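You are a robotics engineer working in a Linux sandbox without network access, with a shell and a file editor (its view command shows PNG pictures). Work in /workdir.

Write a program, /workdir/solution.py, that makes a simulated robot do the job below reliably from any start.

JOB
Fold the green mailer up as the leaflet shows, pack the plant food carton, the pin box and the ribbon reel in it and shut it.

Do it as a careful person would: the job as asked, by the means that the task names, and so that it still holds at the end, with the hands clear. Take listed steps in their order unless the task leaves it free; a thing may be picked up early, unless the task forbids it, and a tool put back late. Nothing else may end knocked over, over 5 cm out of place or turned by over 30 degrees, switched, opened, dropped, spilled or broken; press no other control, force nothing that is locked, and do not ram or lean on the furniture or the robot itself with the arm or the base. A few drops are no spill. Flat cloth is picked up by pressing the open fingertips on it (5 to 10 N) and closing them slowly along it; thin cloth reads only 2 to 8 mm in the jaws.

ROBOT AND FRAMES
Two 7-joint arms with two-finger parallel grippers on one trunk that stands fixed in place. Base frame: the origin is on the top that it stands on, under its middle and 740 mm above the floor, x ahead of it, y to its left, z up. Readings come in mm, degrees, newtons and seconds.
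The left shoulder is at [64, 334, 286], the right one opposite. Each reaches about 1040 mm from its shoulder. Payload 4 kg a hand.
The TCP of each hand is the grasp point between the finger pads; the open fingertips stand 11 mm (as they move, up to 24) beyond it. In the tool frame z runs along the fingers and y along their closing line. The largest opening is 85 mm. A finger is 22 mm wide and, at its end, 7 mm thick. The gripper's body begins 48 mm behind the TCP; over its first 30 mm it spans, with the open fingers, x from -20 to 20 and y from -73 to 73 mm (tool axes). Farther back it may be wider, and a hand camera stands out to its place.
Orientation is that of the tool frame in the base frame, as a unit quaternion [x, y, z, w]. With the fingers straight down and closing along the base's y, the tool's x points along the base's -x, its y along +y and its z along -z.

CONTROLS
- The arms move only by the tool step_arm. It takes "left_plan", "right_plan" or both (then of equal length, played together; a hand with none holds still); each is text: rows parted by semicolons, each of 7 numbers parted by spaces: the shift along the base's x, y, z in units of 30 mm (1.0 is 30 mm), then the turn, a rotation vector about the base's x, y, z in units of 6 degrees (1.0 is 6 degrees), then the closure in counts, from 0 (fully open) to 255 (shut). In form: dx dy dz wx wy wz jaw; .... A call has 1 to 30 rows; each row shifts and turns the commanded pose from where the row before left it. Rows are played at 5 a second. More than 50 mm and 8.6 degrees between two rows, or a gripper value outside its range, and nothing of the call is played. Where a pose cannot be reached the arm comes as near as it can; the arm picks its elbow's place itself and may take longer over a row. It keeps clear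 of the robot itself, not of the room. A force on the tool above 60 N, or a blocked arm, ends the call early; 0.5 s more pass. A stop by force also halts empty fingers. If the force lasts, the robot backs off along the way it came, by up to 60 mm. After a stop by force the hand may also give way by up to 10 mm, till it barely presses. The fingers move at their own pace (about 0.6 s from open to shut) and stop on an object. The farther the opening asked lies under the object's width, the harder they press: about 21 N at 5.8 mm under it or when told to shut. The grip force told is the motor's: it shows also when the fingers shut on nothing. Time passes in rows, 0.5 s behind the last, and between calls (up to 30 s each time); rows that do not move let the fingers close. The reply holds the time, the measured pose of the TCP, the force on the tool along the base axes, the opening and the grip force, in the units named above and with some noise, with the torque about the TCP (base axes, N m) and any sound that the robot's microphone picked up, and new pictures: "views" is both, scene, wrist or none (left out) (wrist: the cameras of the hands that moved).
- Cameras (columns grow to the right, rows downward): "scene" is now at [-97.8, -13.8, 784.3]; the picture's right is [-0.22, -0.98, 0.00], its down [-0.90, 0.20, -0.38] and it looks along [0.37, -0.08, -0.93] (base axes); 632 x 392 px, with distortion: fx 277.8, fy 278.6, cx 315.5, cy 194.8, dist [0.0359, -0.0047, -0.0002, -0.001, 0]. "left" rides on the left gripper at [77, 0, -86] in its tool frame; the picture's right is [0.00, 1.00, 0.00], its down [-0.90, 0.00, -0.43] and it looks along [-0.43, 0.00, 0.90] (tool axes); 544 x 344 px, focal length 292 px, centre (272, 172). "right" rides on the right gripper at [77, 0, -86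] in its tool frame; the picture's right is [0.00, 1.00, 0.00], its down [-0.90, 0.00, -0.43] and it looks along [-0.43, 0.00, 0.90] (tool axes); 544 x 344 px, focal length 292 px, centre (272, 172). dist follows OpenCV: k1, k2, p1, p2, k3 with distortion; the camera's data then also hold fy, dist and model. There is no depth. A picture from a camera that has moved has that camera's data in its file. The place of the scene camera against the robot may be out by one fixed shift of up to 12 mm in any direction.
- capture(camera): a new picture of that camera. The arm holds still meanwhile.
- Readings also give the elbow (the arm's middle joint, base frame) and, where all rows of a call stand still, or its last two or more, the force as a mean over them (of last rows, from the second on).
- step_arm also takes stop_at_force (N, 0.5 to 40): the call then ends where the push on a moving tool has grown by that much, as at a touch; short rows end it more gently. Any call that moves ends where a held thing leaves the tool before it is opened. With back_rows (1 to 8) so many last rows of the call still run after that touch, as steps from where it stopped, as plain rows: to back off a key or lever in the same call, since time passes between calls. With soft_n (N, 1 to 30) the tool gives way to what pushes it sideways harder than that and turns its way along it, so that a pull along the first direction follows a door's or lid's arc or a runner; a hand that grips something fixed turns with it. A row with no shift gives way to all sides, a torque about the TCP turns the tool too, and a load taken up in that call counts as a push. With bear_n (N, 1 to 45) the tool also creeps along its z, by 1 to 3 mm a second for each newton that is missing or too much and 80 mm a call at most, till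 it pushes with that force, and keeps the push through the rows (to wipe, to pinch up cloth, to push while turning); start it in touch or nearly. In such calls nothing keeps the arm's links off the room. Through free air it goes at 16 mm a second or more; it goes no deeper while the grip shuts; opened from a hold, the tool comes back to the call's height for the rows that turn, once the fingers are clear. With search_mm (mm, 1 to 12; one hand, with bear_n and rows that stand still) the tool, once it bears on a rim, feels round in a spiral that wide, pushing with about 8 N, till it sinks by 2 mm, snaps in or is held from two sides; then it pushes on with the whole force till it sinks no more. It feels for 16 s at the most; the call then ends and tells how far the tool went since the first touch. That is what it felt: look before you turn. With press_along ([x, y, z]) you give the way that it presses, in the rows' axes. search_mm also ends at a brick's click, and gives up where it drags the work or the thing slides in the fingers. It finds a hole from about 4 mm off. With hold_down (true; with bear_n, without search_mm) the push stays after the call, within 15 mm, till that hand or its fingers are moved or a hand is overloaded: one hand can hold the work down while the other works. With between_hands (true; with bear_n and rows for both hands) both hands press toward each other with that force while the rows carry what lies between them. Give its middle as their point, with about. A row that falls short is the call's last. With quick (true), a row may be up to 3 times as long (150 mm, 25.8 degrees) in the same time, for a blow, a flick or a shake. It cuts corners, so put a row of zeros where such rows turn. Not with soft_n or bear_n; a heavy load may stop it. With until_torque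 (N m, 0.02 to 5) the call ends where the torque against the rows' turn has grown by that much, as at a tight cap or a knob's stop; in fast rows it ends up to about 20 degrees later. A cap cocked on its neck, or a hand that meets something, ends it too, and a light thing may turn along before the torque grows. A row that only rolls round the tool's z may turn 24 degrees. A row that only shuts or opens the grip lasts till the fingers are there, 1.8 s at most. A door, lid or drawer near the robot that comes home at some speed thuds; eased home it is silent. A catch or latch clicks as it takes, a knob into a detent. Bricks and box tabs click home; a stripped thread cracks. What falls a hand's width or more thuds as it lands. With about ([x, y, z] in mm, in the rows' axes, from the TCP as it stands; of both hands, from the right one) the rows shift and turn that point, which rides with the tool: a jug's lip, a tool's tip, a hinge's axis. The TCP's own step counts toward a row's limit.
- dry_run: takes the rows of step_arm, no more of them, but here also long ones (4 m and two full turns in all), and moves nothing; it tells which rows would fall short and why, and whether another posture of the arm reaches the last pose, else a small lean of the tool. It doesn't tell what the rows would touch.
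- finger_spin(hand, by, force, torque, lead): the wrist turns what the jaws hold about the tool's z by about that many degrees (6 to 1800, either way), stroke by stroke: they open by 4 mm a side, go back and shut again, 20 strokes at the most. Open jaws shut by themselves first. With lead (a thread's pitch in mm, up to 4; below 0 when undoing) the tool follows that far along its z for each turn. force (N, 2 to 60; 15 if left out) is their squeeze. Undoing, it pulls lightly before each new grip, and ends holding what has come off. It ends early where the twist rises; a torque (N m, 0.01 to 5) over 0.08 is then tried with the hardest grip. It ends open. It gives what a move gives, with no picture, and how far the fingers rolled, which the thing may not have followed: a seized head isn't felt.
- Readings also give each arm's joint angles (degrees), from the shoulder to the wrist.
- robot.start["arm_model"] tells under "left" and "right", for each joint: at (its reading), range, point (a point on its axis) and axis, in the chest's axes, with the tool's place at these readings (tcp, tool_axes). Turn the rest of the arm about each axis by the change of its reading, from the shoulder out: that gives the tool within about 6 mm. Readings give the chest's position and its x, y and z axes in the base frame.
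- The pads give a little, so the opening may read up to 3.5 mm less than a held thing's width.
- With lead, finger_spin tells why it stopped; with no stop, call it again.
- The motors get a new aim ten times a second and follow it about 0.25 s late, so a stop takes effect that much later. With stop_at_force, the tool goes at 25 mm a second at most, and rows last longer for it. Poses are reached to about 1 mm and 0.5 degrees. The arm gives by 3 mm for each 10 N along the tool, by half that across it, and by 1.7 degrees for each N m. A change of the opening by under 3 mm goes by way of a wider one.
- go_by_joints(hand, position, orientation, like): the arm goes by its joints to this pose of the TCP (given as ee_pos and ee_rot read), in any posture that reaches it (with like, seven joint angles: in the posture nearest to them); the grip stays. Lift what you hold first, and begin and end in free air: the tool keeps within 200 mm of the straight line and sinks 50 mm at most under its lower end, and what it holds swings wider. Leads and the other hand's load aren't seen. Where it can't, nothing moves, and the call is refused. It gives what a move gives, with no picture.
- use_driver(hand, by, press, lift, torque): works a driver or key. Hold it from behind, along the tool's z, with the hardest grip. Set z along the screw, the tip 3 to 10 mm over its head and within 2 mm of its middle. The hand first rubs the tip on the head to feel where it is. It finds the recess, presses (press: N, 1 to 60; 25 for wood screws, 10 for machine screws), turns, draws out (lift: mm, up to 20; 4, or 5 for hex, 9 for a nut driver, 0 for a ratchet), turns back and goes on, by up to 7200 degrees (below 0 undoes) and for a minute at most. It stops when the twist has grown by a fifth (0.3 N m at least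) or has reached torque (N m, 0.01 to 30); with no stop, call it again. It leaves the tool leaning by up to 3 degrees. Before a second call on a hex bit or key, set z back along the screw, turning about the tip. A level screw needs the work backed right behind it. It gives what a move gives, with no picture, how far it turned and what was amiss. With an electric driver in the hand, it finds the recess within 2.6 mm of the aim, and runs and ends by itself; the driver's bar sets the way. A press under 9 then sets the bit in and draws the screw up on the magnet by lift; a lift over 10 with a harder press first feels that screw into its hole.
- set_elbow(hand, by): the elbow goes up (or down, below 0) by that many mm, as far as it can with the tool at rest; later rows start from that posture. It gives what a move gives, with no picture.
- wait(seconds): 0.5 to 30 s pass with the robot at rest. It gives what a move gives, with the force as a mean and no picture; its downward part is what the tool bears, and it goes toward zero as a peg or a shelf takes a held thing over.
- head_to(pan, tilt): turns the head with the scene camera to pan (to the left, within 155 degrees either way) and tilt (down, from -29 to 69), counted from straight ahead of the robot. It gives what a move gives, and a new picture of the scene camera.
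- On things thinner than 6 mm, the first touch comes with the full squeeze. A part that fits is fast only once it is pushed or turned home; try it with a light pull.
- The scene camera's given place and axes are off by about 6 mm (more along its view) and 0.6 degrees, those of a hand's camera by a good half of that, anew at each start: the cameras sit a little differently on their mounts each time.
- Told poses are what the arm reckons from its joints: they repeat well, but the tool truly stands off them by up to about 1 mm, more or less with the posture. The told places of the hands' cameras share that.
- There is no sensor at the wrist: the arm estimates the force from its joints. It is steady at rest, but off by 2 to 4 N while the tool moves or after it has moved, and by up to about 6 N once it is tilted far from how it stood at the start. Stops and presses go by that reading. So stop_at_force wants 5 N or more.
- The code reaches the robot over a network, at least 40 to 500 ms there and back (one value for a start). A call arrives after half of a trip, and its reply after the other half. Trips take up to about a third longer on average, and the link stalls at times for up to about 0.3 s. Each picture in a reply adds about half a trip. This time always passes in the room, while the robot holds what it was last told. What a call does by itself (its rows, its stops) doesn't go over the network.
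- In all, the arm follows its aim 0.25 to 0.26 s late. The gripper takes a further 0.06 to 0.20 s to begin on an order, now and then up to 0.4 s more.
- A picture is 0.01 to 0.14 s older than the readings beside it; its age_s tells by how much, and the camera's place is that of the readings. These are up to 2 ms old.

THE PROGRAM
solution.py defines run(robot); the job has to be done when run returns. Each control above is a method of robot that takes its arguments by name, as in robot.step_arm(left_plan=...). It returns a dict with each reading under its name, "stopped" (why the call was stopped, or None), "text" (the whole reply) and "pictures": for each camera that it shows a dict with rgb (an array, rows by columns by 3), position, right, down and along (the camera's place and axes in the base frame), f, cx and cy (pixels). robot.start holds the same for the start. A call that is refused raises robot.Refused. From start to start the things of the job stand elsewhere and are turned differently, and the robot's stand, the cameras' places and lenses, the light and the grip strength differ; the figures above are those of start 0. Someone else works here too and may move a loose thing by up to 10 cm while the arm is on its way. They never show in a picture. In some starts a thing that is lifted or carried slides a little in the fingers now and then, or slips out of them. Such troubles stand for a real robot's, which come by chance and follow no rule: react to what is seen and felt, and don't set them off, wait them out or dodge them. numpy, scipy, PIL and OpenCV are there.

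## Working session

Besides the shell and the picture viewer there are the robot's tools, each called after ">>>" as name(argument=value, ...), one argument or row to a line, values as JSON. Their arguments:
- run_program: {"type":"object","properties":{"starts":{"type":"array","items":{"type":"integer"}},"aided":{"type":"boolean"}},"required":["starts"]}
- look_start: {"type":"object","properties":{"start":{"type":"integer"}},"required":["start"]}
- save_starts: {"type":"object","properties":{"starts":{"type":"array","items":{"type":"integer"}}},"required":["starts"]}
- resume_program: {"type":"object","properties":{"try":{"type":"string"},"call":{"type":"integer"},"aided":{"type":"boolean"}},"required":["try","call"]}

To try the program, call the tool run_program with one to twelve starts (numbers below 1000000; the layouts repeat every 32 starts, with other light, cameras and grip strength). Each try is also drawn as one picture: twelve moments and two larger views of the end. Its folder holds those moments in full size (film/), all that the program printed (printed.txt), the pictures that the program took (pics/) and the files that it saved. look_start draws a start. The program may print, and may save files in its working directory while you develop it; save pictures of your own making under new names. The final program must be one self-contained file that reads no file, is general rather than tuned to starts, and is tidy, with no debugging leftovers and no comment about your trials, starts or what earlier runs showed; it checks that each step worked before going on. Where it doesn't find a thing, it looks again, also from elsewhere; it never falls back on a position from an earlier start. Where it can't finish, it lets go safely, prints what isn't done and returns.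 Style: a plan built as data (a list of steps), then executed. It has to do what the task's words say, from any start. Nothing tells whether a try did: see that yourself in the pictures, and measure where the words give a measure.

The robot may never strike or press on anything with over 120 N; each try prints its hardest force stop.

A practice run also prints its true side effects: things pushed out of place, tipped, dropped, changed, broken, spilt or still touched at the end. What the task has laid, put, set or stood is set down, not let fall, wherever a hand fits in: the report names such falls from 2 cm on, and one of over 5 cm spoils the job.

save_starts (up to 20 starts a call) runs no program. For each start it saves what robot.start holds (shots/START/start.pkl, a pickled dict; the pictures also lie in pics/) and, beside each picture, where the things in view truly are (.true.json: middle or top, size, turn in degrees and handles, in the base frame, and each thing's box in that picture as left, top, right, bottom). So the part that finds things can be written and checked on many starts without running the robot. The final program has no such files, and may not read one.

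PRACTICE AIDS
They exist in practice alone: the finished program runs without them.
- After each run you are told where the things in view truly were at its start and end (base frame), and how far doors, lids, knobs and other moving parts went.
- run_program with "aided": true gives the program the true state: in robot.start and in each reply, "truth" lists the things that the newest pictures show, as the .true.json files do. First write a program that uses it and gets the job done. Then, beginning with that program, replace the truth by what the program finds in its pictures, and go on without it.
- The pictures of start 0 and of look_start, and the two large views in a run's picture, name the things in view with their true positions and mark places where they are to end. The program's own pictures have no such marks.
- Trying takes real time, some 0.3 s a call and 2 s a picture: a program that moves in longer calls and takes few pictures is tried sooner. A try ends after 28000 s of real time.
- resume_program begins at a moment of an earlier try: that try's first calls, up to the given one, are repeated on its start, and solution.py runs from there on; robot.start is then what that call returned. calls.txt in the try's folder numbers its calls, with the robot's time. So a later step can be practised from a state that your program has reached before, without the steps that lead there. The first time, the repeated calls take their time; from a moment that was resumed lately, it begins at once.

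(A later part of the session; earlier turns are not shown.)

```bash
cd /workdir && cat my/src/c_model.py my/src/d_vision.py
```

```text
# ---------------------------------------------------------------- the things' shapes

UNKNOWN, TABLE, GREEN, YELLOW, PURPLE, PINK, FLOOR, CLUTTER = range(8)

Panel = namedtuple("Panel", "parent hinge out outline")


def part(side, name):
    return f"{HAND[side]} {name}"


def mirrored(*half):
    return list(half) + [(-x, y) for x, y in reversed(half)]


def side_panels(s):
    """The panels on one side, as they lie in the flat blank."""
    def strip(x0, x1, y0, y1):
        return [(x0, -y0), (x1, -y1), (x1, y1), (x0, y0)]

    ear = [(90, 59.5), (140, 59.5), (140, 107), (118, 121), (90, 123)]
    wing = [(82, 129), (102, 134), (122, 149), (141, 173), (141, 205), (82, 227)]
    panels = {
        "front ear": ("front wall", 90, [(x, -y) for x, y in ear]),
        "back ear": ("back wall", 90, ear),
        "outer wall": ("floor", 93.2, strip(93.2, 162.2, 56.5, 56.5)),
        "wall top": (part(s, "outer wall"), 162.2, strip(162.2, 169.2, 52.5, 52.5)),
        "inner wall": (part(s, "wall top"), 169.2, strip(169.2, 235, 52.5, 50)),
        "wing": ("lid", 82, wing)}
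    return {part(s, name): Panel(parent, (s * x, 0), (s, 0), [(s * u, v) for u, v in outline])
            for name, (parent, x, outline) in panels.items()}


PANELS = {
    "floor": Panel(None, (0, 0), (0, 1), mirrored((93.2, -56.5), (93.2, 56.5))),
    "front wall": Panel("floor", (0, -56.5), (0, -1), mirrored((90, -125.5), (90, -56.5))),
    "back wall": Panel("floor", (0, 56.5), (0, 1), mirrored((90, 56.5), (90, 125.6))),
    "lid": Panel("back wall", (0, 125.6), (0, 1), mirrored((82, 125.6), (82, 235.2))),
    "tuck": Panel("lid", (0, 235.2), (0, 1), mirrored((77, 235.2), (77, 281), (72, 292), (61, 297))),
    **side_panels(1), **side_panels(-1)}
INDEX = {name: i for i, name in enumerate(PANELS)}


class Blank:
    """Tables of the flat blank: its hinges, the bounds of its panels, and points on edges and faces."""

    def __init__(self):
        self.hinges = np.array([(*panel.hinge, 1.5) for panel in PANELS.values()])
        self.axes = np.cross([(*panel.out, 0) for panel in PANELS.values()], UP)
        self.carried_by = np.eye(len(PANELS), dtype=bool)
        self.bounds = np.tile(vec(0, 0, 1e3), (len(PANELS), 8, 1))
        edges = []
        for i, panel in enumerate(PANELS.values()):
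            if panel.parent:
                self.carried_by[i] |= self.carried_by[INDEX[panel.parent]]
            corners = np.array(panel.outline, float)
            for k, (a, b) in enumerate(zip(corners, np.roll(corners, -1, axis=0))):
                out = unit(vec(b[1] - a[1], a[0] - b[0]))
                out *= np.sign(out @ (a - corners.mean(axis=0)))
                self.bounds[i, k] = (*out, out @ a)
                count = int(norm(b - a) / 7.5)
                edges += [(i, *(a + (b - a) * (n + 0.5) / count), 1.5, *out, 0) for n in range(count)]
        edges = np.array(edges)
        self.edge_panel, self.edge_point, self.edge_out = edges[:, 0].astype(int), edges[:, 1:4], edges[:, 4:]
        self.edge_is_cut = self.depth(self.edge_point + self.edge_out).max(axis=1) < 0
        grid = np.mgrid[-230:231:20, -117:297:18, 3:4].reshape(3, -1).T.astype(float)
        self.face_point = grid[self.depth(grid).max(axis=1) >= 0]
        self.face_panel = self.depth(self.face_point).argmax(axis=1)

    def depth(self, points):
        """How far each point lies within each panel; points may be given for each panel."""
        points = points.reshape(len(points), -1, 1, 3)
        return (self.bounds[..., 2] - points[..., 0] * self.bounds[..., 0]
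                - points[..., 1] * self.bounds[..., 1]).min(axis=-1)

    def margin(self, points):
        """How far each point lies within the blank's outline (below 0: outside it)."""
        distance = norm(points[:, None, :2] - self.edge_point[self.edge_is_cut, :2]).min(axis=1)
        return np.where(self.depth(points).max(axis=1) >= 0, distance, -distance)


BLANK = Blank()


class Mailer:
    """Where the mailer lies, how far each crease is folded, and how sure each of those angles is."""

    def __init__(self, place=(0, 0, 0), folds=()):
        self.place = vec(*place)
        self.angles = vec(*(dict(folds).get(name, 0) for name in PANELS))
        self.doubt = np.full(len(PANELS), 0.3)
        self.doubt[INDEX["floor"]] = 0.01

    def __getitem__(self, name):
        return self.angles[INDEX[name]]

    def expect(self, name, angle, doubt=5.0):
        self.angles[INDEX[name]], self.doubt[INDEX[name]] = angle, doubt

    def frames(self):
        """Each panel's rotation and shift, from the flat blank into the base frame."""
        folds = turn(BLANK.axes * self.angles[:, None])
        rotations, shifts = [about_z(self.place[2])], [vec(*self.place[:2], 0)]
        for panel, fold, hinge in list(zip(PANELS.values(), folds, BLANK.hinges))[1:]:
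            rotation, shift = rotations[INDEX[panel.parent]], shifts[INDEX[panel.parent]]
            rotations.append(rotation @ fold)
            shifts.append(shift + rotation @ (hinge - fold @ hinge))
        return np.array(rotations), np.array(shifts)

    def surface(self):
        """Points on its faces and along its cut edges."""
        rotations, shifts = self.frames()
        panel = np.concatenate([BLANK.face_panel, BLANK.edge_panel[BLANK.edge_is_cut]])
        points = np.vstack([BLANK.face_point, BLANK.edge_point[BLANK.edge_is_cut]])
        return apply(rotations[panel], points) + shifts[panel]


def range_to_card(frames, eye, points):
    """How far from the eye the ray through each point first meets a panel."""
    rotations, shifts = frames
    origin = apply(rotations.transpose(0, 2, 1), eye - shifts)
    rays = np.einsum("pji,nj->npi", rotations, unit(points - eye))
    reach = (1.5 - origin[:, 2]) / np.where(abs(rays[..., 2]) < 1e-6, 1e-6, rays[..., 2])
    hit = (reach > 0) & (BLANK.depth(origin + rays * reach[..., None]) > -0.5)
    return np.where(hit, reach, np.inf).min(axis=1)


class Good(namedtuple("Good", "name colour length width")):
    """One of the things to pack. Its frame lies under its middle, X along its length."""

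    HEIGHT = 16.0

    @property
    def is_round(self):
        return self.length == self.width

    def rim(self):
        """Points round the coloured part of its top, and their outward directions."""
        if self.is_round:
            out = np.array([about_z(angle)[:, 0] for angle in range(0, 360, 12)])
            return 0.42 * self.width * out + self.HEIGHT * UP, out
        half = vec(self.length, self.width, 0) / 2
        sides = [(about_z(angle), t) for angle in range(0, 360, 90) for t in np.linspace(-0.85, 0.85, 9)]
        return (np.array([axes @ vec(1, t, 0) * half for axes, t in sides]) + self.HEIGHT * UP,
                np.array([axes[:, 0] for axes, _ in sides]))

    def top(self):
        return np.vstack([self.rim()[0] * vec(k, k, 1) for k in (0.45, 0.7, 0.92)])


GOODS = (Good("plant food carton", YELLOW, 100, 50), Good("pin box", PURPLE, 85, 45),
         Good("ribbon reel", PINK, 54, 54))


# ---------------------------------------------------------------- seeing

BEIGE = np.float32([200, 178, 138])

# For each colour, a mix of the channels that is high on it and nought on the table and in its shadows.
TINT = {GREEN: (-0.645, 1, -0.355), YELLOW: (0.33, 0.4, -1), PURPLE: (0.645, -1, 0.355), PINK: (0.645, -1, 0.355)}


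def table_colour(rgb):
    hue, saturation, value = cv2.split(cv2.cvtColor(rgb / 255, cv2.COLOR_RGB2HSV))
    beige = (hue > 24) & (hue < 64) & (saturation > 0.15) & (saturation < 0.42) & (value > 0.45)
    if beige.sum() < 500:
        return BEIGE
    return np.median(rgb[beige & (value > 0.75 * np.percentile(value[beige], 90))], axis=0)


def colour_labels(rgb):
    """What each pixel shows, in a picture that is balanced so that the table is BEIGE."""
    hue, saturation, value = cv2.split(cv2.cvtColor(rgb / BEIGE[0], cv2.COLOR_RGB2HSV))
    labels = np.full(hue.shape, UNKNOWN, np.uint8)
    labels[(saturation < 0.3) & (value < 0.62)] = FLOOR
    labels[(saturation < 0.19) & (value > 0.8)] = CLUTTER
    labels[(hue > 10) & (hue < 35) & (saturation > 0.48) & (value > 0.3)] = CLUTTER
    labels[(hue > 26) & (hue < 62) & (saturation > 0.22) & (saturation < 0.41) & (value > 0.66)] = TABLE
    labels[(hue > 35) & (hue < 62) & (saturation > np.interp(value, [0.5, 0.9], [0.65, 0.42])) & (value > 0.45)] = YELLOW
    labels[(hue > 90) & (hue < 162) & (saturation > 0.2) & (value > 0.15)] = GREEN
    labels[(hue > 250) & (hue < 316) & (saturation > 0.2) & (value > 0.25)] = PURPLE
    labels[((hue > 322) | (hue < 4)) & (saturation > 0.24) & (value > 0.4)] = PINK
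    return labels


class View:
    """One picture. Its mount (a shift and a small turn, in the camera's axes) corrects the
    camera's told place; the array is shared by all pictures of that camera."""

    def __init__(self, camera, picture, mount, arms):
        self.camera, self.mount, self.arms = camera, mount, arms
        self.told_eye = np.array(picture["position"], float)
        self.told_axes = np.array([picture["right"], picture["down"], picture["along"]], float)
        self.focal = vec(picture["f"], picture.get("fy", picture["f"]))
        self.centre = vec(picture["cx"], picture["cy"])
        self.distortion = picture.get("dist", np.zeros(5))
        rgb = cv2.GaussianBlur(np.asarray(picture["rgb"], np.float32), (0, 0), 0.7)
        self.rgb = rgb * (BEIGE / table_colour(rgb))
        self.labels = colour_labels(self.rgb)
        self.size = vec(rgb.shape[1], rgb.shape[0])

    @property
    def eye(self):
        return self.told_eye + self.mount[:3] @ self.told_axes

    @property
    def axes(self):
        return turn(self.mount[3:]).T @ self.told_axes

    def project(self, points):
        """Pixels of base points; those that cannot be in the picture come far outside it."""
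        local = (points - self.eye) @ self.axes.T
        x, y = np.moveaxis(local[..., :2] / np.maximum(local[..., 2:], 1.0), -1, 0)
        k1, k2, p1, p2, k3 = self.distortion
        r2 = x * x + y * y
        radial = 1 + r2 * (k1 + r2 * (k2 + r2 * k3))
        bent = np.stack([x * radial + 2 * p1 * x * y + p2 * (r2 + 2 * x * x),
                         y * radial + 2 * p2 * x * y + p1 * (r2 + 2 * y * y)], axis=-1)
        return np.where((r2 < 3)[..., None], bent * self.focal + self.centre, -1e3)

    def within(self, pixels, border=0):
        return ((pixels >= border) & (pixels <= self.size - 1 - border)).all(axis=-1)

    def label_at(self, points):
        pixels = self.project(points)
        column, row = np.moveaxis(np.clip(np.rint(pixels), 0, self.size - 1).astype(int), -1, 0)
        return np.where(self.within(pixels), self.labels[row, column], UNKNOWN)

    def hidden(self, points, margin=0.0, trunk=TRUNK):
        """Whether the robot stands between the camera and each point."""
        balls = np.vstack([self.arms, trunk])
        balls = balls[norm(balls[:, :3] - self.eye) > balls[:, 3] + 15]
        centres = balls[:, :3] - self.eye
        radii = balls[:, 3] + margin * np.minimum(norm(centres) / 300, 1)
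        along = unit(points - self.eye) @ centres.T
        between = (along > 0) & (along < norm(points - self.eye)[..., None] + radii / 2)
        return (between & (dot(centres, centres) - along ** 2 < radii ** 2)).any(axis=-1)

    def colour_ends(self, colour, points, out, reach):
        """Look along out, within reach mm of each point, for where a colour ends. Gives the
        pixels per mm there, how many mm farther out it ends, and whether an end was found."""
        if not len(points):
            return np.zeros(0), np.zeros(0), np.zeros(0, bool)
        pixels = self.project(points)
        outward = self.project(points + out) - pixels
        scale = norm(outward)
        window = np.clip(reach * scale, 1.5, 30)
        steps = np.arange(-np.ceil(window.max()) - 3, np.ceil(window.max()) + 3.1, 0.5)
        lines = np.float32(pixels[:, None] + steps[:, None] * unit(outward)[:, None])
        profile = cv2.remap(self.rgb, lines, None, cv2.INTER_LINEAR, borderMode=cv2.BORDER_REPLICATE) @ TINT[colour]
        inner, outer, offset = profile[:, 2:-8], profile[:, 8:-2], abs(steps[5:-5]) / window[:, None]
        score = np.where(offset <= 1, (inner - 1.8 * np.maximum(outer, 0)) * (1 - 0.4 * offset), 0)
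        near = score.argmax(axis=1)[:, None] + np.arange(10)
        fall = np.take_along_axis(-np.diff(profile, axis=1), near, axis=1)
        fall = np.maximum(fall - 0.4 * fall.max(axis=1, keepdims=True), 1e-6)
        shift = dot(fall, steps[near] + 0.25) / fall.sum(axis=1)
        return scale, shift / scale, (score.max(axis=1) > 8) & (abs(shift) <= window)


Edges = namedtuple("Edges", "panel point out scale shift found")


def visible_edges(view, frames, chosen):
    """Points of the mailer's edges at which green should end in this view: their panel,
    their place and their outward direction across the line of sight."""
    eye = view.eye
    panel, is_cut = BLANK.edge_panel[chosen], BLANK.edge_is_cut[chosen]
    rotations = frames[0][panel]
    middle = apply(rotations, BLANK.edge_point[chosen]) + frames[1][panel]
    in_plane = apply(rotations, BLANK.edge_out[chosen])
    face = rotations[:, :, 2] * np.sign(dot(eye - middle, rotations[:, :, 2]))[:, None]
    out = unit(np.cross(np.cross(face, in_plane), middle - eye))
    out *= np.sign(dot(out, in_plane))[:, None]
    point = middle + 1.5 * np.where(is_cut[:, None], face, out)
    pixels = view.project(point)
    scale = norm(view.project(point + out) - pixels)
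    keep = view.within(pixels, 6) & (dot(out, in_plane) > 0.2) & ~view.hidden(point, 3)
    panel, is_cut, face, point, out, scale = (a[keep] for a in (panel, is_cut, face, point, out, scale))
    if keep.any():
        in_front = range_to_card(frames, eye, point - out * (2 / scale)[:, None]) > norm(point - eye) - 8
        behind = range_to_card(frames, eye, point + out * (3 / scale + 1)[:, None])
        rim_shows = is_cut & (-3 * dot(face, out) * scale > 1.8) & (behind > norm(point - eye) - 8)
        keep = in_front & (np.isinf(behind) | rim_shows)
        panel, point, out = panel[keep], point[keep], out[keep]
    return panel, point, out


def match_edges(view, frames, reach, chosen=slice(None)):
    panel, point, out = visible_edges(view, frames, chosen)
    return Edges(panel, point, out, *view.colour_ends(GREEN, point, out, reach))


def edge_weights(scale, shift, reach):
    noise = np.hypot(0.6, 0.8 / scale)
    return noise ** -2.0 / (1 + (shift / np.maximum(noise, reach / 3)) ** 2) ** 2


def fit_mailer(mailer, views, reaches=(14, 10, 7, 5, 4, 3, 3), calibrate=False):
    """Bring the mailer's place and creases (with calibrate, also the cameras' mounts) into
    line with the edges in the views. Gives the share of its edges that were found."""
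    mounts = {view.camera: view.mount for view in views} if calibrate else {}
    expected = mailer.angles.copy()
    leeway = np.concatenate([vec(50, 50, 20), mailer.doubt]
                            + [vec(3, 3, 4, 0.3, 0.3, 0.3) * (2 if name == "scene" else 1) for name in mounts])
    for reach in reaches:
        frames = mailer.frames()
        axes, hinges = apply(frames[0], BLANK.axes), apply(frames[0], BLANK.hinges) + frames[1]
        normal = np.diag(leeway ** -2.0)
        pull = normal @ np.concatenate([np.zeros(3), expected - mailer.angles, *(-m for m in mounts.values())])
        found = []
        for view in views:
            edges = match_edges(view, frames, reach)
            found.extend(edges.found)
            panel, point, out, scale, shift, _ = (a[edges.found] for a in edges)
            lever = np.radians(dot(np.cross(axes, point[:, None] - hinges), out[:, None]))
            swing = np.radians(np.cross(point - frames[1][0], out)[:, 2:])
            camera = -np.hstack([out @ view.told_axes.T,
                                 np.radians(np.cross(point - view.eye, out)) @ view.told_axes.T])
            slopes = np.hstack([out[:, :2], swing, lever * BLANK.carried_by[panel]]
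                               + [camera * (name == view.camera) for name in mounts])
            weight = edge_weights(scale, shift, reach)
            normal += slopes.T @ (slopes * weight[:, None])
            pull += slopes.T @ (weight * shift)
        change = np.linalg.solve(normal, pull)
        mailer.place = mailer.place + change[:3]
        mailer.angles = mailer.angles + change[3:3 + len(PANELS)]
        for mount, step in zip(mounts.values(), change[3 + len(PANELS):].reshape(-1, 6)):
            mount += step
    return np.mean(found) if len(found) >= 20 else 0.0


def choose_angles(mailer, views, names, options):
    """Set some creases to those of the optional angles that the edges in the views bear out best."""
    creases = [INDEX[name] for name in names]
    chosen = BLANK.carried_by[BLANK.edge_panel][:, creases].any(axis=1)

    def support(angles):
        mailer.angles[creases] = angles
        matches = [match_edges(view, mailer.frames(), 4, chosen) for view in views]
        return sum(dot(edges.found * np.exp(-(edges.shift / 4) ** 2) - 0.3, np.minimum(edges.scale, 1))
                   for edges in matches)

    mailer.angles[creases] = max(options, key=support)
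    mailer.doubt[creases] = 5.0


def search_colour(views, colour, shape, centre, span, yaws):
    """The place, within span mm of a centre and at one of the yaws, where a shape's points cover most of a colour."""
    cell = 6
    levels, level = np.unique(np.rint(shape[:, 2] / 8) * 8, return_inverse=True)
    inner, rim = span // cell, int(norm(shape[:, :2]).max() / cell) + 1
    offsets = np.mgrid[-inner - rim:inner + rim + 1, -inner - rim:inner + rim + 1, 0:1][..., 0]
    ground = np.moveaxis(offsets, 0, -1) * cell + vec(*centre[:2], 0)
    worth = np.zeros(CLUTTER + 1, np.float32)
    worth[[colour, TABLE]] = 1, -1
    evidence = [sum(worth[view.label_at(ground + UP * z)] for view in views) for z in levels]
    size, best = 2 * inner + 1, []
    for yaw in yaws:
        cells = np.rint(shape @ about_z(yaw).T / cell).astype(int)[:, :2] + rim
        total = sum(evidence[k][i:i + size, j:j + size] for (i, j), k in zip(cells, level))
        total = cv2.GaussianBlur(total, (0, 0), 1.0)
        peak = np.array(np.unravel_index(total.argmax(), total.shape))
        best.append((total.max(), *(centre[:2] + (peak - inner) * cell), yaw))
    return vec(*max(best)[1:])


def find_good(good, views, centre, span, base=0.0):
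    """The place of a good that lies flat at this height within span mm of a centre, or None."""
    place = search_colour(views, good.colour, good.top() + UP * base, centre, span,
                          [0] if good.is_round else range(0, 180, 10))
    rim, rim_out = good.rim()
    for reach in (16, 12, 9, 6, 5, 5):
        normal, pull, found = np.diag(vec(30, 30, 30) ** -2), np.zeros(3), []
        for view in views:
            point, level_out = to_base(place, rim) + UP * base, rim_out @ about_z(place[2]).T
            if not good.is_round:
                point[dot(level_out, view.eye - point) > 0, 2] = base
            out = unit(np.cross(np.cross(UP, level_out), point - view.eye))
            out *= np.sign(dot(out, level_out))[:, None]
            keep = view.within(view.project(point), 6) & ~view.hidden(point)
            scale, shift, seen = view.colour_ends(good.colour, point[keep], out[keep], reach)
            slopes = np.hstack([out[:, :2], np.radians(np.cross(point - vec(*place[:2], 0), out)[:, 2:])])[keep]
            weight = edge_weights(scale, shift, reach) * seen
            normal += slopes.T @ (slopes * weight[:, None])
            pull += slopes.T @ (weight * shift)
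            found.append(seen.sum() / len(rim))
        place = place + np.linalg.solve(normal, pull)
    return place if max(found) > 0.6 and coverage(good, views, place, base) > 0.35 else None


def coverage(good, views, place, base=0.0):
    """The share of a good's top that shows its colour, if it lies at this place."""
    return max((view.label_at(to_base(place, good.top()) + UP * base) == good.colour).mean() for view in views)
```

```bash
cd /workdir && cat my/src/e_moves.py my/src/f_room.py
```

```text
# ---------------------------------------------------------------- hand movements
# Each function gives waypoints in the mailer's frame, or a list of strokes made of such
# waypoints, for the hand of side s. Card springs back, so flaps are bent well past square.

Flap = namedtuple("Flap", "hinge out length axes")


def extent(axes, direction, width=0):
    """How far the fingers' ends stand out from their middle in a direction."""
    return 11 * abs(axes[:, 0] @ direction) + (6 + width / 2) * abs(axes[:, 1] @ direction)


def off_contact(axes, normal):
    """From where shut fingers touch a face with this normal to the middle of their ends."""
    return axes[:, :2] @ (vec(11, 6) * np.tanh(8 * normal @ axes[:, :2]))


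def watching(s, roll=0):
    return Way(vec(135 * s, -45, 215), leaning(6, 0, roll * s - 90), 85)


def holding_down(x, y, lean, width):
    axes = leaning(lean)
    down = Way(vec(x, y, 3 + extent(axes, UP)), axes, width)
    return [down.shifted(z=107), down.shifted(z=12), down.shifted(z=-8, rows=4)]


def feeling_edge(flap):
    return [at_edge(flap, flap.length + 8, 100), at_edge(flap, flap.length + 8, 12),
            at_edge(flap, flap.length + 6, -2, 3), at_edge(flap, flap.length - 4, -2, 4)]


def lifting_edge(flap, radius, top):
    """Push on the flap's edge and take it up by friction."""
    return [at_edge(flap, radius * cosd(a), (radius + 2) * sind(a) - 2)
            for a in (0, 3, 7, 12, *np.linspace(18, top, 7))]


def at_edge(flap, distance, height, rows=1):
    tip = flap.hinge + flap.out * (distance + extent(flap.axes, flap.out)) + UP * (height + extent(flap.axes, UP))
    return Way(tip, flap.axes, 0, rows)


def behind_flap(flap, angle, radius, rows=1):
    normal = flap.out * sind(angle) - UP * cosd(angle)
    tip = (flap.hinge + 1.5 * (UP + normal) + radius * (flap.out * cosd(angle) + UP * sind(angle))
           + off_contact(flap.axes, normal if angle > 90 else flap.out))
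    tip[2] = max(tip[2], extent(flap.axes, UP) + 4)
    return Way(tip, flap.axes, 0, rows)


def bending_over(lifted, flap, angle, seconds):
    """Go round behind a lifted flap, push it over to the angle, hold it there and let it come back."""
    length, radius = flap.length, flap.length - 13
    there = [behind_flap(lifted, 65, length + 8), behind_flap(lifted, 45, length + 14),
             behind_flap(flap, 45, length + 14), behind_flap(flap, 9, length + 10), behind_flap(flap, 12, length - 6)]
    there += [behind_flap(flap, a, radius + np.interp(a, [20, 70, 100], [3, -6, 0])) for a in np.linspace(22, angle, 12)]
    back = [behind_flap(flap, a, radius) for a in np.linspace(angle, 0.6 * angle - 8, 5)[1:]]
    return [there, [behind_flap(flap, angle, radius, 5 * seconds)],
            back + [behind_flap(flap, 0.6 * angle - 12, length + 25)]]


def front_wall_flap(s, x=22, lean=0):
    return Flap(vec(x * s, -56.5, 0), vec(0, -1, 0), 69, leaning(lean, lean * s))


def inner_wall_flap(s):
    return Flap(vec(169.2 * s, 0, 0), vec(s, 0, 0), 66, leaning(22))


def back_ear_flap(s, y=79, outward=0):
    return Flap(vec(90 * s, y, 0), vec(s, 0, 0), 50.5, leaning(30, outward * s))


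def sweeping_front_ear(s, angle=158):
    axes = leaning(10)

    def at(a, rows=1):
        normal = vec(s * sind(a), -cosd(a), 0)
        hinge = vec(90 * s, np.interp(a, [40, 90, 150], [-57, -62, -70]), np.interp(a, [15, 45], [22, 35]))
        tip = hinge + np.interp(a, [0, 60, 120], [41, 44, 38]) * vec(s * cosd(a), sind(a), 0)
        return Way(tip + 1.5 * normal + off_contact(axes, normal) * vec(1, 1, 0), axes, 0, rows)

    before = Way(vec(131 * s, -122, 22), axes)
    return [[before.shifted(z=80), before] + [at(a) for a in np.linspace(-10, 45, 6)],
            [at(a) for a in np.linspace(55, angle, 10)] + [at(angle, 18)],
            [at(a) for a in np.linspace(angle, 80, 5)[1:]] + [at(80).shifted(z=75)]]


def righting_front_wall(s, further=0.0):
    def at(y, z, rows=1):
        return Way(vec(75 * s, y, z), leaning(10), 0, rows)

    return [[at(-122, 100), at(-122, 44), at(-76, 46), at(-67 + further, 46, 3)], [at(-85, 50), at(-90, 100)]]


def taking_back_ear(s):
    pinch = Way(vec(91 * s, 92, 26), leaning(25))
    return [pinch.shifted(z=70, width=40), pinch.but(width=40), pinch.but(rows=4), pinch.but(rows=2)]


def raising_back_wall(s, start=0.0, angle=84.5):
    """The wall is pushed up by the rear edge of its folded ear."""
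    def at(a, push, rows=1):
        axes = leaning(np.interp(a, [0, 60], [3, 18]))
        along, above = 65 - push, np.interp(a, [30, 80], [17, 25])
        contact = vec(90.5 * s, 56.5 + along * cosd(a) - above * sind(a), 1.5 + along * sind(a) + above * cosd(a))
        return Way(contact - 11 * axes[:, 0], axes, 0, rows)

    return [[at(start, -10).shifted(z=75), at(start, -10), at(start, 4, 3)],
            [at(a, 6) for a in np.linspace(start + 5, angle, 18)]]


def leaving_floor(s):
    return [[Way(vec(23 * s, 0, 20), leaning(12), 50), Way(vec(30 * s, 0, 50), leaning(15), 40),
             Way(vec(50 * s, 0, 90), leaning(15), 30), taking_raised_ear(s)[0]]]


def taking_raised_ear(s):
    pinch = Way(vec(90 * s, 26, 4.5), leaning(17))
    return [pinch.shifted(0, -25, 85, width=30), pinch.shifted(z=5, width=30),
            pinch.shifted(z=4, width=10, rows=2), pinch.but(width=10, rows=2), pinch.but(rows=3)]


def astride_side(s, x, z, outward=0.0, width=0.0, lean=28.0, rows=1):
    """The inner finger's end is at (x, z); the outer finger is outside the side wall."""
    inner = vec(s * x, 8, z + 11 * sind(lean))
    return Way(inner + vec(s * cosd(outward), 0, -sind(outward)) * width / 2, leaning(lean, s * outward), width, rows)


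def raising_side(s):
    """Get under the inner wall and stand the outer wall up by it."""
    def under(wall, flap, width):
        crease = vec(93.2, 1.5) + 76 * vec(cosd(wall), sind(wall))
        along = vec(cosd(wall + flap), sind(wall + flap))
        x, z = crease + (48 * along if wall + flap > 65 else 66 * along - 18 * vec(cosd(65), sind(65)))
        return astride_side(s, x + 8, z - 6, 25, width, np.interp(wall, [30, 90], [18, 28]))

    stages = ((0, 25, 0), (0, 33, 0), (0, 42, 0), (0, 50, 5), (5, 55, 15), (12, 60, 25), (20, 60, 35),
              (30, 60, 45), (42, 60, 58), (54, 60, 58), (66, 60, 62), (78, 60, 70), (88, 65, 76))
    return [[astride_side(s, 246, z, 25, 0, 18) for z in (100, 9)] + [under(*stage) for stage in stages],
            [astride_side(s, x, z, 25, width) for x, z, width in ((42, 80, 74), (41, 78, 60), (42, 76, 58))]]


def raising_sprung_side(s):
    """Stand up a side wall that has been folded and has sprung half open."""
    return [[astride_side(s, x, z, 25, 58) for x, z in ((125, 120), (113, 97), (95, 85), (73, 78), (42, 76))]]


def rolling_side_in(s):
    """Roll the inner wall over the ears and down. A light pinch, in which the layers can still
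    slide, brings the tabs over their slots, and the palm pushes them home."""
    def rolled(angle, radius):
        outward = np.interp(angle, [190, 225, 250], [25, 8, 0])
        x = 86.2 + radius * cosd(angle) + 1.5 * sind(angle)
        z = 71 + radius * sind(angle) - 1.5 * cosd(angle) - 5 * abs(sind(angle))
        return astride_side(s, x, z, outward, (96.5 - x) / cosd(outward))

    def astride(*stations):
        return [astride_side(s, 89.7 - width / 2, z, 0, width, rows=rows) for z, width, rows in stations]

    return [[rolled(angle, 48) for angle in (183, 192, 205)],
            [rolled(angle, 50) for angle in (218, 230, 242, 252, 259, 265, 268)],
            astride((20, 7, 1), (20, 7, 3)), astride((10, 7, 2), (-5, 7, 6), (-5, 7, 4)),
            astride((6, 7, 2), (8, 30, 3), (40, 30, 1)) + [astride_side(s, 74.7, 95, 0, 30).shifted(y=-30)]]


def seating_side(s, height=68):
    top = Way(vec(87.5 * s, -25, height), leaning(25))
    return [[top.shifted(z=35), top.shifted(z=16), top.but(rows=6)], [top.shifted(z=35)]]


def taking_side_wall(s, y):
    pinch = Way(vec(89.7 * s, y, 45), leaning(25))
    return [pinch.shifted(0, -20, 55, width=30), pinch.but(width=30), pinch.but(rows=4), pinch.shifted(z=-4, rows=2)]


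def leaning_on_side_wall(s):
    """One finger of the open hand rests on the wall; the rest of the hand is clear of the lid."""
    rest = Way(vec(91 * s, 0, 66) + 40 * vec(s * cosd(28), 0, -sind(28)), leaning(10, 28 * s), 80)
    return [rest.shifted(z=44), rest.shifted(z=14), rest.but(rows=4)]


def sweeping_wing(s, lid_y=69.0, lift=True):
    """lid_y is where the lid stands at the height of the wing's tip."""
    def at(a, radius, rows=1):
        tip = vec(s * (82 + radius * cosd(a) + np.interp(a, [110, 150], [7, 0])),
                  lid_y - radius * sind(a) + np.interp(a, [40, 118, 175], [7, -8.5, -1]), 122)
        return Way(tip, leaning(35), 0, rows)

    if lift:
        start = [[at(0, 80), at(0, 63), at(0, 54, 3)], [at(a, 54) for a in (5, 10, 16, 23, 30, 40, 50, 60)]]
    else:
        start = [[at(0, 80), at(0, 46), at(30, 46), at(55, 48)]]
    return start + [[at(70, 50), at(85, 46)] + [at(a, 44) for a in (100, 115, 130, 145)],
                    [at(160, 44), at(175, 44), at(175, 44, 15)],
                    [at(a, 44) for a in (150, 125, 100, 80)] + [at(60, 80)]]


def across(s, lean):
    """Axes of a hand whose jaws close along the mailer's Y."""
    return leaning(lean, 0, 90 + 90 * s)


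def bending_tuck(s, hinge_y=63.7, lid=-7.0):
    """Pinch the upright tuck flap and bend it forward; lid is the lid's forward lean."""
    def at(lean, fold, width=0, height=37, rows=1):
        tip = (vec(25 * s, hinge_y, 70) + 109.6 * vec(0, -sind(lean), cosd(lean))
               + height * vec(0, -sind(lean + fold), cosd(lean + fold)))
        return Way(tip, across(s, lean + fold), width, rows)

    return [[at(lid, -lid, 60, 90), at(lid, -lid, 60), at(lid, -lid, rows=4)],
            [at(*angles) for angles in np.linspace((lid, -lid), (-25, 82), 8)] + [at(-25, 82, rows=8)],
            [at(-15, 62), at(-5, 42), at(-5, 42, 30, rows=3), at(-5, 42, 30, 90)]]


def on_lid(s, y, z, lean, width, rows=1):
    """The front finger's end is at (y, z)."""
    return Way(vec(10 * s, y, z) + width / 2 * vec(0, cosd(lean), sind(lean)), across(s, lean), width, rows)


def shutting_lid(s):
    """The rear finger pushes the lid down while the front one steers the tuck behind the front wall."""
    strokes = (((30, 265, 10, 0), (100, 250, 10, 0), (100, 172, 10, 0)),
               ((70, 174, 8, 0), (35, 168, 4, 20)),
               ((5, 155, 0, 45), (-20, 140, 0, 55), (-45, 138, 0, 55), (-66, 136, 0, 55)),
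               ((-63, 126, 6, 56), (-57, 116, 12, 56), (-51, 107, 18, 54), (-44, 99, 23, 52)),
               ((-46, 90, 27, 52), (-48, 80, 31, 52)),
               ((-49, 78, 20, 52), (-50, 77, 10, 52), (-50, 76, 0, 52)),
               ((-50, 71, 0, 52, 3),),
               ((-50, 100, 0, 52),))
    return [[on_lid(s, *station) for station in stroke] for stroke in strokes]


def pressing_lid(s):
    return [[on_lid(s, -40, z, 0, 0, rows) for z, rows in ((100, 3), (80, 1), (70.5, 3), (70.5, 12))],
            [on_lid(s, -40, 130, 0, 0)]]


def opened(way, width):
    """The same place of the hand with the jaws this far open."""
    return way.backed(finger_overhang(way.width) - finger_overhang(width), width=width, squeeze=False)


def gripping(good, lean):
    """The hold on a good, in a frame under its middle that has X toward the hand's camera."""
    return Way(UP * (3.5 + 11 * abs(sind(lean))), turn([0, lean, 0]) @ hanging(0), good.width, 1, True)


def reaching_for(grip):
    open_hand = grip.but(width=min(grip.width + 28, 85), squeeze=False)
    return [open_hand.backed(distance) for distance in (110, 65, 24, 0)]


def lowering_in(good, lean, camera_bearing, height):
    grip = gripping(good, lean).at(vec(0, 1, camera_bearing))
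    return [grip.shifted(y=-26, z=105), grip.shifted(y=-3, z=80), grip.shifted(z=height + 14), grip.shifted(z=height - 1)]


def standing_aside(s):
    """Places (base frame) at which a hand is out of the way and sees its side of the bench."""
    return [Way(vec(x, y * s, 370), turn([0, 18, 0]) @ hanging(0), 85) for x, y in ((410, 450), (350, 330), (290, 240))]


def joined(*stroke_lists):
    return [way for strokes in stroke_lists for stroke in strokes for way in stroke]


# ---------------------------------------------------------------- the bench, and ways about it

CELL = 10
GROUND = np.moveaxis(np.mgrid[-500:1200:CELL, -1000:1000:CELL, 0:1][..., 0], 0, -1).astype(float)


def on_plan(plan, points):
    """What a plan of the ground says at these points."""
    cells = np.rint((points[..., :2] - GROUND[0, 0, :2]) / CELL)
    return plan[tuple(np.moveaxis(np.clip(cells, 0, np.array(plan.shape) - 1).astype(int), -1, 0))]


def distance_plan(mask):
    """How far each cell lies from a region (below 0: within it)."""
    if not mask.any():
        return np.full(mask.shape, 1e3)
    outside, inside = ndimage.distance_transform_edt(~mask), ndimage.distance_transform_edt(mask)
    return CELL * np.where(mask, 0.5 - inside, outside - 0.5)


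def convex(mask):
    outline = cv2.convexHull(cv2.findNonZero(np.uint8(mask)))
    return cv2.fillConvexPoly(np.zeros(mask.shape, np.uint8), outline, 1) > 0


class Room:
    """The bench top, the things on it that are not part of the job, and the frame behind them."""

    def __init__(self, views, blank_place):
        labels = np.array([np.where(view.hidden(GROUND, 20, PEDESTALS), UNKNOWN, view.label_at(GROUND))
                           for view in views])
        bare = ndimage.binary_opening((labels == TABLE).any(axis=0), iterations=2)
        pieces = ndimage.label(bare)[0]
        if not bare[norm(GROUND) < 700].any():
            raise Trouble("the bench is not in view")
        top = convex(np.isin(pieces, pieces[bare & (norm(GROUND) < 700)]))
        near = norm(GROUND[..., :2] - blank_place[:2]) < 330
        bare[near] |= BLANK.margin(to_local(blank_place, GROUND[near])) > -12
        other = (labels == CLUTTER).any(axis=0) & top & ~bare
        pieces, count = ndimage.label(ndimage.binary_dilation(other, iterations=12, mask=top & ~bare))
        height = np.zeros(top.shape)
        for piece in (other & (pieces == n + 1) for n in range(count)):
            if piece.sum() > 40 and distance_plan(convex(piece)).min() < -20:
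                height = np.maximum(height, self.heights(convex(piece) & ~bare, views[0].eye))
        self.within, self.clear = -distance_plan(top), distance_plan(height > 0)
        self.points = np.vstack([GROUND[height > z] + UP * z for z in range(0, 280, 14)])
        self.back = self.back_edge(top, height > 0)

    @staticmethod
    def heights(piece, eye):
        """A large thing is taken to rise like a leaning board from its near edge."""
        if piece.sum() < 400:
            return 100.0 * piece
        toward = unit((eye - GROUND) * vec(1, 1, 0))
        depth = CELL * sum(on_plan(piece, GROUND + toward * step) for step in range(0, 200, CELL))
        return np.minimum(10 + 1.35 * depth, 270) * piece

    @staticmethod
    def back_edge(top, taken):
        """The outward normal and the offset of the long edge at which the other things stand."""
        corners = cv2.boxPoints(cv2.minAreaRect(np.float32(GROUND[top][:, :2])))
        normal = unit(vec(*min(corners[1] - corners[0], corners[2] - corners[1], key=norm), 0))
        if not taken.any():
            return normal, np.inf
        normal *= np.sign(normal @ (GROUND[taken].mean(axis=0) - GROUND[top].mean(axis=0)))
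        return normal, (GROUND[top] @ normal).max()


class Space:
    """What one arm has to keep clear of: the room, some more points, and the other arm's balls."""

    def __init__(self, room, side, things=(), other_arm=None):
        self.room, self.side, self.other_arm = room, side, other_arm
        self.tree = cKDTree(np.vstack([room.points, *things]))

    def cost(self, ways):
        """For each waypoint: nought if the arm can be there, else by how much it cannot."""
        arm = Arm(self.side, ways)
        balls = arm.balls()
        centres, radii = balls[..., :3], balls[..., 3]
        normal, offset = self.room.back
        free = np.minimum(self.tree.query(centres, distance_upper_bound=70)[0], offset - 10 - centres @ normal)
        cost = arm.strain() + shortfall(free - radii, 8).max(axis=1)
        return cost if self.other_arm is None else cost + shortfall(gap(balls, self.other_arm), 15)

    def flight(self, start, goal, roll):
        """The cost and the waypoints of the clearest of some arcs round the shoulder from one
        waypoint to another; roll is about how far the wrist is wound up at the start."""
        first, last = to_polar(self.side, start), to_polar(self.side, goal)
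        first[5] = roll + wrap(first[5] - roll)
        part = np.linspace(0, 1, 3 + int(max(norm(goal.tip - start.tip) / 45, abs(last[5] - first[5]) / 16)))
        paths = []
        for lift, pull in itertools.product((-1000, 0, 60, 130, 220), (0, -70, 70)):
            polar = first + part[:, None] * (last - first)
            polar[:, 1] += pull * np.sin(np.pi * part)
            polar[:, 2] = np.maximum(polar[:, 2], max(first[2], last[2]) + lift)
            rising, sinking = (np.linspace(a, b, int(abs(b[2] - a[2]) / 45 + 0.99) + 1)[1:]
                               for a, b in ((first, polar[0]), (polar[-1], last)))
            polar = np.vstack([rising, polar[1:], sinking])
            widths = np.linspace(start.width, goal.width, len(polar))
            paths.append([from_polar(self.side, row, goal.but(width=width)) for row, width in zip(polar, widths)])
        return min(((self.cost(path).sum() + len(path), path) for path in paths), key=lambda option: option[0])


def best_place(room, nominal, card, work):
    """The place near a nominal one that has room for these points of the card and for
    work = {side: waypoints}, with the bench under every fingertip that goes down to it."""
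    spaces = {side: Space(room, side) for side in work}
    low = np.array([way.tip for ways in work.values() for way in ways if way.tip[2] < 6] + [np.zeros(3)])

    def cost(place):
        points = to_base(place, card)
        raised = np.c_[points, np.where(points[:, 2] > 15, 0, -1e3)]
        return (sum(spaces[side].cost([way.at(place) for way in ways[::3]]).max() for side, ways in work.items())
                + shortfall(on_plan(room.clear, points), 10).max() + 3 * shortfall(gap(raised, TRUNK), 12)
                + 2 * shortfall(on_plan(room.within, to_base(place, low)), 5).max()
                + 0.1 * norm((place - nominal) * vec(1, 1, 3)))

    steps = [vec(*step) * vec(1, 1, 0.4) for step in itertools.product((0, -1, 1), repeat=3)]
    best = nominal
    for size in (32, 32, 16, 16, 8, 8, 4):
        best = min((best + size * step for step in steps), key=cost)
    return best


class Route:
    """The best ways to slide the flat blank to a goal, from everywhere on a grid."""

    MIDDLE = vec(0, 52, 0)
    OUTLINE = BLANK.edge_point[BLANK.edge_is_cut][::3]
    STEP = vec(20, 20, 15)

    def __init__(self, room, goal):
        self.room = room
        grid = np.moveaxis(np.mgrid[-9:20, -32:33, 0:24], 0, -1)
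        self.nodes = self.centred(goal) + grid.reshape(-1, 3) * self.STEP
        index = np.arange(len(self.nodes)).reshape(grid.shape[:3])
        toll = np.concatenate([self.toll(nodes) for nodes in np.array_split(self.nodes, 20)])
        tails = np.concatenate([np.roll(index, step, (0, 1, 2)).ravel()
                                for step in list(itertools.product((-1, 0, 1), repeat=3))[:13]])
        heads = np.tile(index.ravel(), 13)
        weights = self.length(self.nodes[heads] - self.nodes[tails]) * (2 + toll[heads] + toll[tails])
        self.onward = dijkstra(sparse.csr_matrix((weights, (heads, tails))), False, index[9, 32, 0], True)[1]

    @classmethod
    def centred(cls, place, sign=1):
        """The place of the blank's middle; with sign -1, the other way round."""
        return vec(*to_base(place, sign * cls.MIDDLE)[:2], place[2])

    @staticmethod
    def length(change):
        return np.hypot(norm(change[..., :2]), 3.5 * wrap(change[..., 2]))

    def toll(self, nodes):
        turned = (self.OUTLINE - self.MIDDLE) @ turn(nodes[:, 2:] * UP).transpose(0, 2, 1)
        return (0.3 * shortfall(on_plan(self.room.clear, nodes[:, None] + turned), 25).max(axis=1)
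                + 0.05 * shortfall(np.minimum(on_plan(self.room.within, nodes) - 30, nodes[:, 0]), 130))

    def onward_from(self, place):
        """The places of the blank from here to the goal."""
        node, path = self.length(self.nodes - self.centred(place)).argmin(), []
        while node >= 0:
            path.append(self.centred(self.nodes[node], -1))
            node = self.onward[node]
        return path

    def stops(self, place):
        """The places on the way that one straight stroke can reach, the farthest first."""
        here, nodes = self.centred(place), np.array([self.centred(stop) for stop in self.onward_from(place)])
        nodes[:, 2] = here[2] + wrap(nodes[:, 2] - here[2])
        allowed = np.maximum.accumulate(self.toll(np.vstack([here, nodes])))[1:] + 2
        return [self.centred(node, -1) for n, node in enumerate(nodes) if n == min(1, len(nodes) - 1) or (
            n > 1 and self.length(node - here) < 185 and self.toll(np.linspace(here, node, 6)).max() < allowed[n])][::-1]


def drag_stroke(spaces, place, goal):
    """Paths for two fingertips that drag the blank to a goal, and what is amiss with them.
    The tips slip on the card, so they have to shift and turn farther than it does."""
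    axes = turn([0, 25, 0]) @ hanging(0)
    spots = BLANK.face_point[BLANK.margin(BLANK.face_point) > 18]
    pairs = np.random.default_rng(0).choice(spots, (6000, 2))
    pairs = pairs[(abs(norm(pairs[:, 0] - pairs[:, 1]) - 215) < 60)
                  & (to_base(goal, pairs[:, 0] - pairs[:, 1])[:, 1] > goal[1])]
    start, end = to_base(place, pairs), to_base(goal, pairs)
    middle = start.mean(axis=1, keepdims=True)
    parts = np.linspace(0, 1, 5)
    tips = np.array([middle + part / 0.8 * (end.mean(axis=1, keepdims=True) - middle)
                     + (start - middle) @ about_z(part / 0.55 * (goal[2] - place[2])).T for part in parts])
    tips[..., 2] = 3 + extent(axes, UP)
    amiss = sum(shortfall(BLANK.margin(to_local(place + part * (goal - place), at.reshape(-1, 3))), 20)
                for part, at in zip(parts, tips)).reshape(-1, 2).sum(axis=1)
    amiss += shortfall(on_plan(spaces[1].room.within, tips), 15).max(axis=(0, 2))
    amiss += 0.2 * shortfall(tips[:, :, 0, 1] - tips[:, :, 1, 1], 110).max(axis=0)
    for n, side in enumerate(HAND):
        cells, cell = np.unique(np.rint(tips[:, :, n].reshape(-1, 3) / CELL), axis=0, return_inverse=True)
        amiss += spaces[side].cost([Way(tip, axes) for tip in cells * CELL])[cell].reshape(5, -1).max(axis=0)
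    effort = 0.02 * norm(tips[-1] - tips[0]).max(axis=1) + 0.01 * norm(pairs.mean(axis=1) - Route.MIDDLE)
    options = []
    for pair in np.argsort(amiss + effort)[:150]:
        paths = {side: [Way(tip, axes) for tip in tips[:, pair, n]] for n, side in enumerate(HAND)}
        crowding = shortfall(gap(*(Arm(side, paths[side]).balls() for side in HAND)), 12).max()
        options.append((amiss[pair] + crowding + effort[pair], amiss[pair] + crowding, paths))
    return min(options, key=lambda option: option[0])[1:]
```

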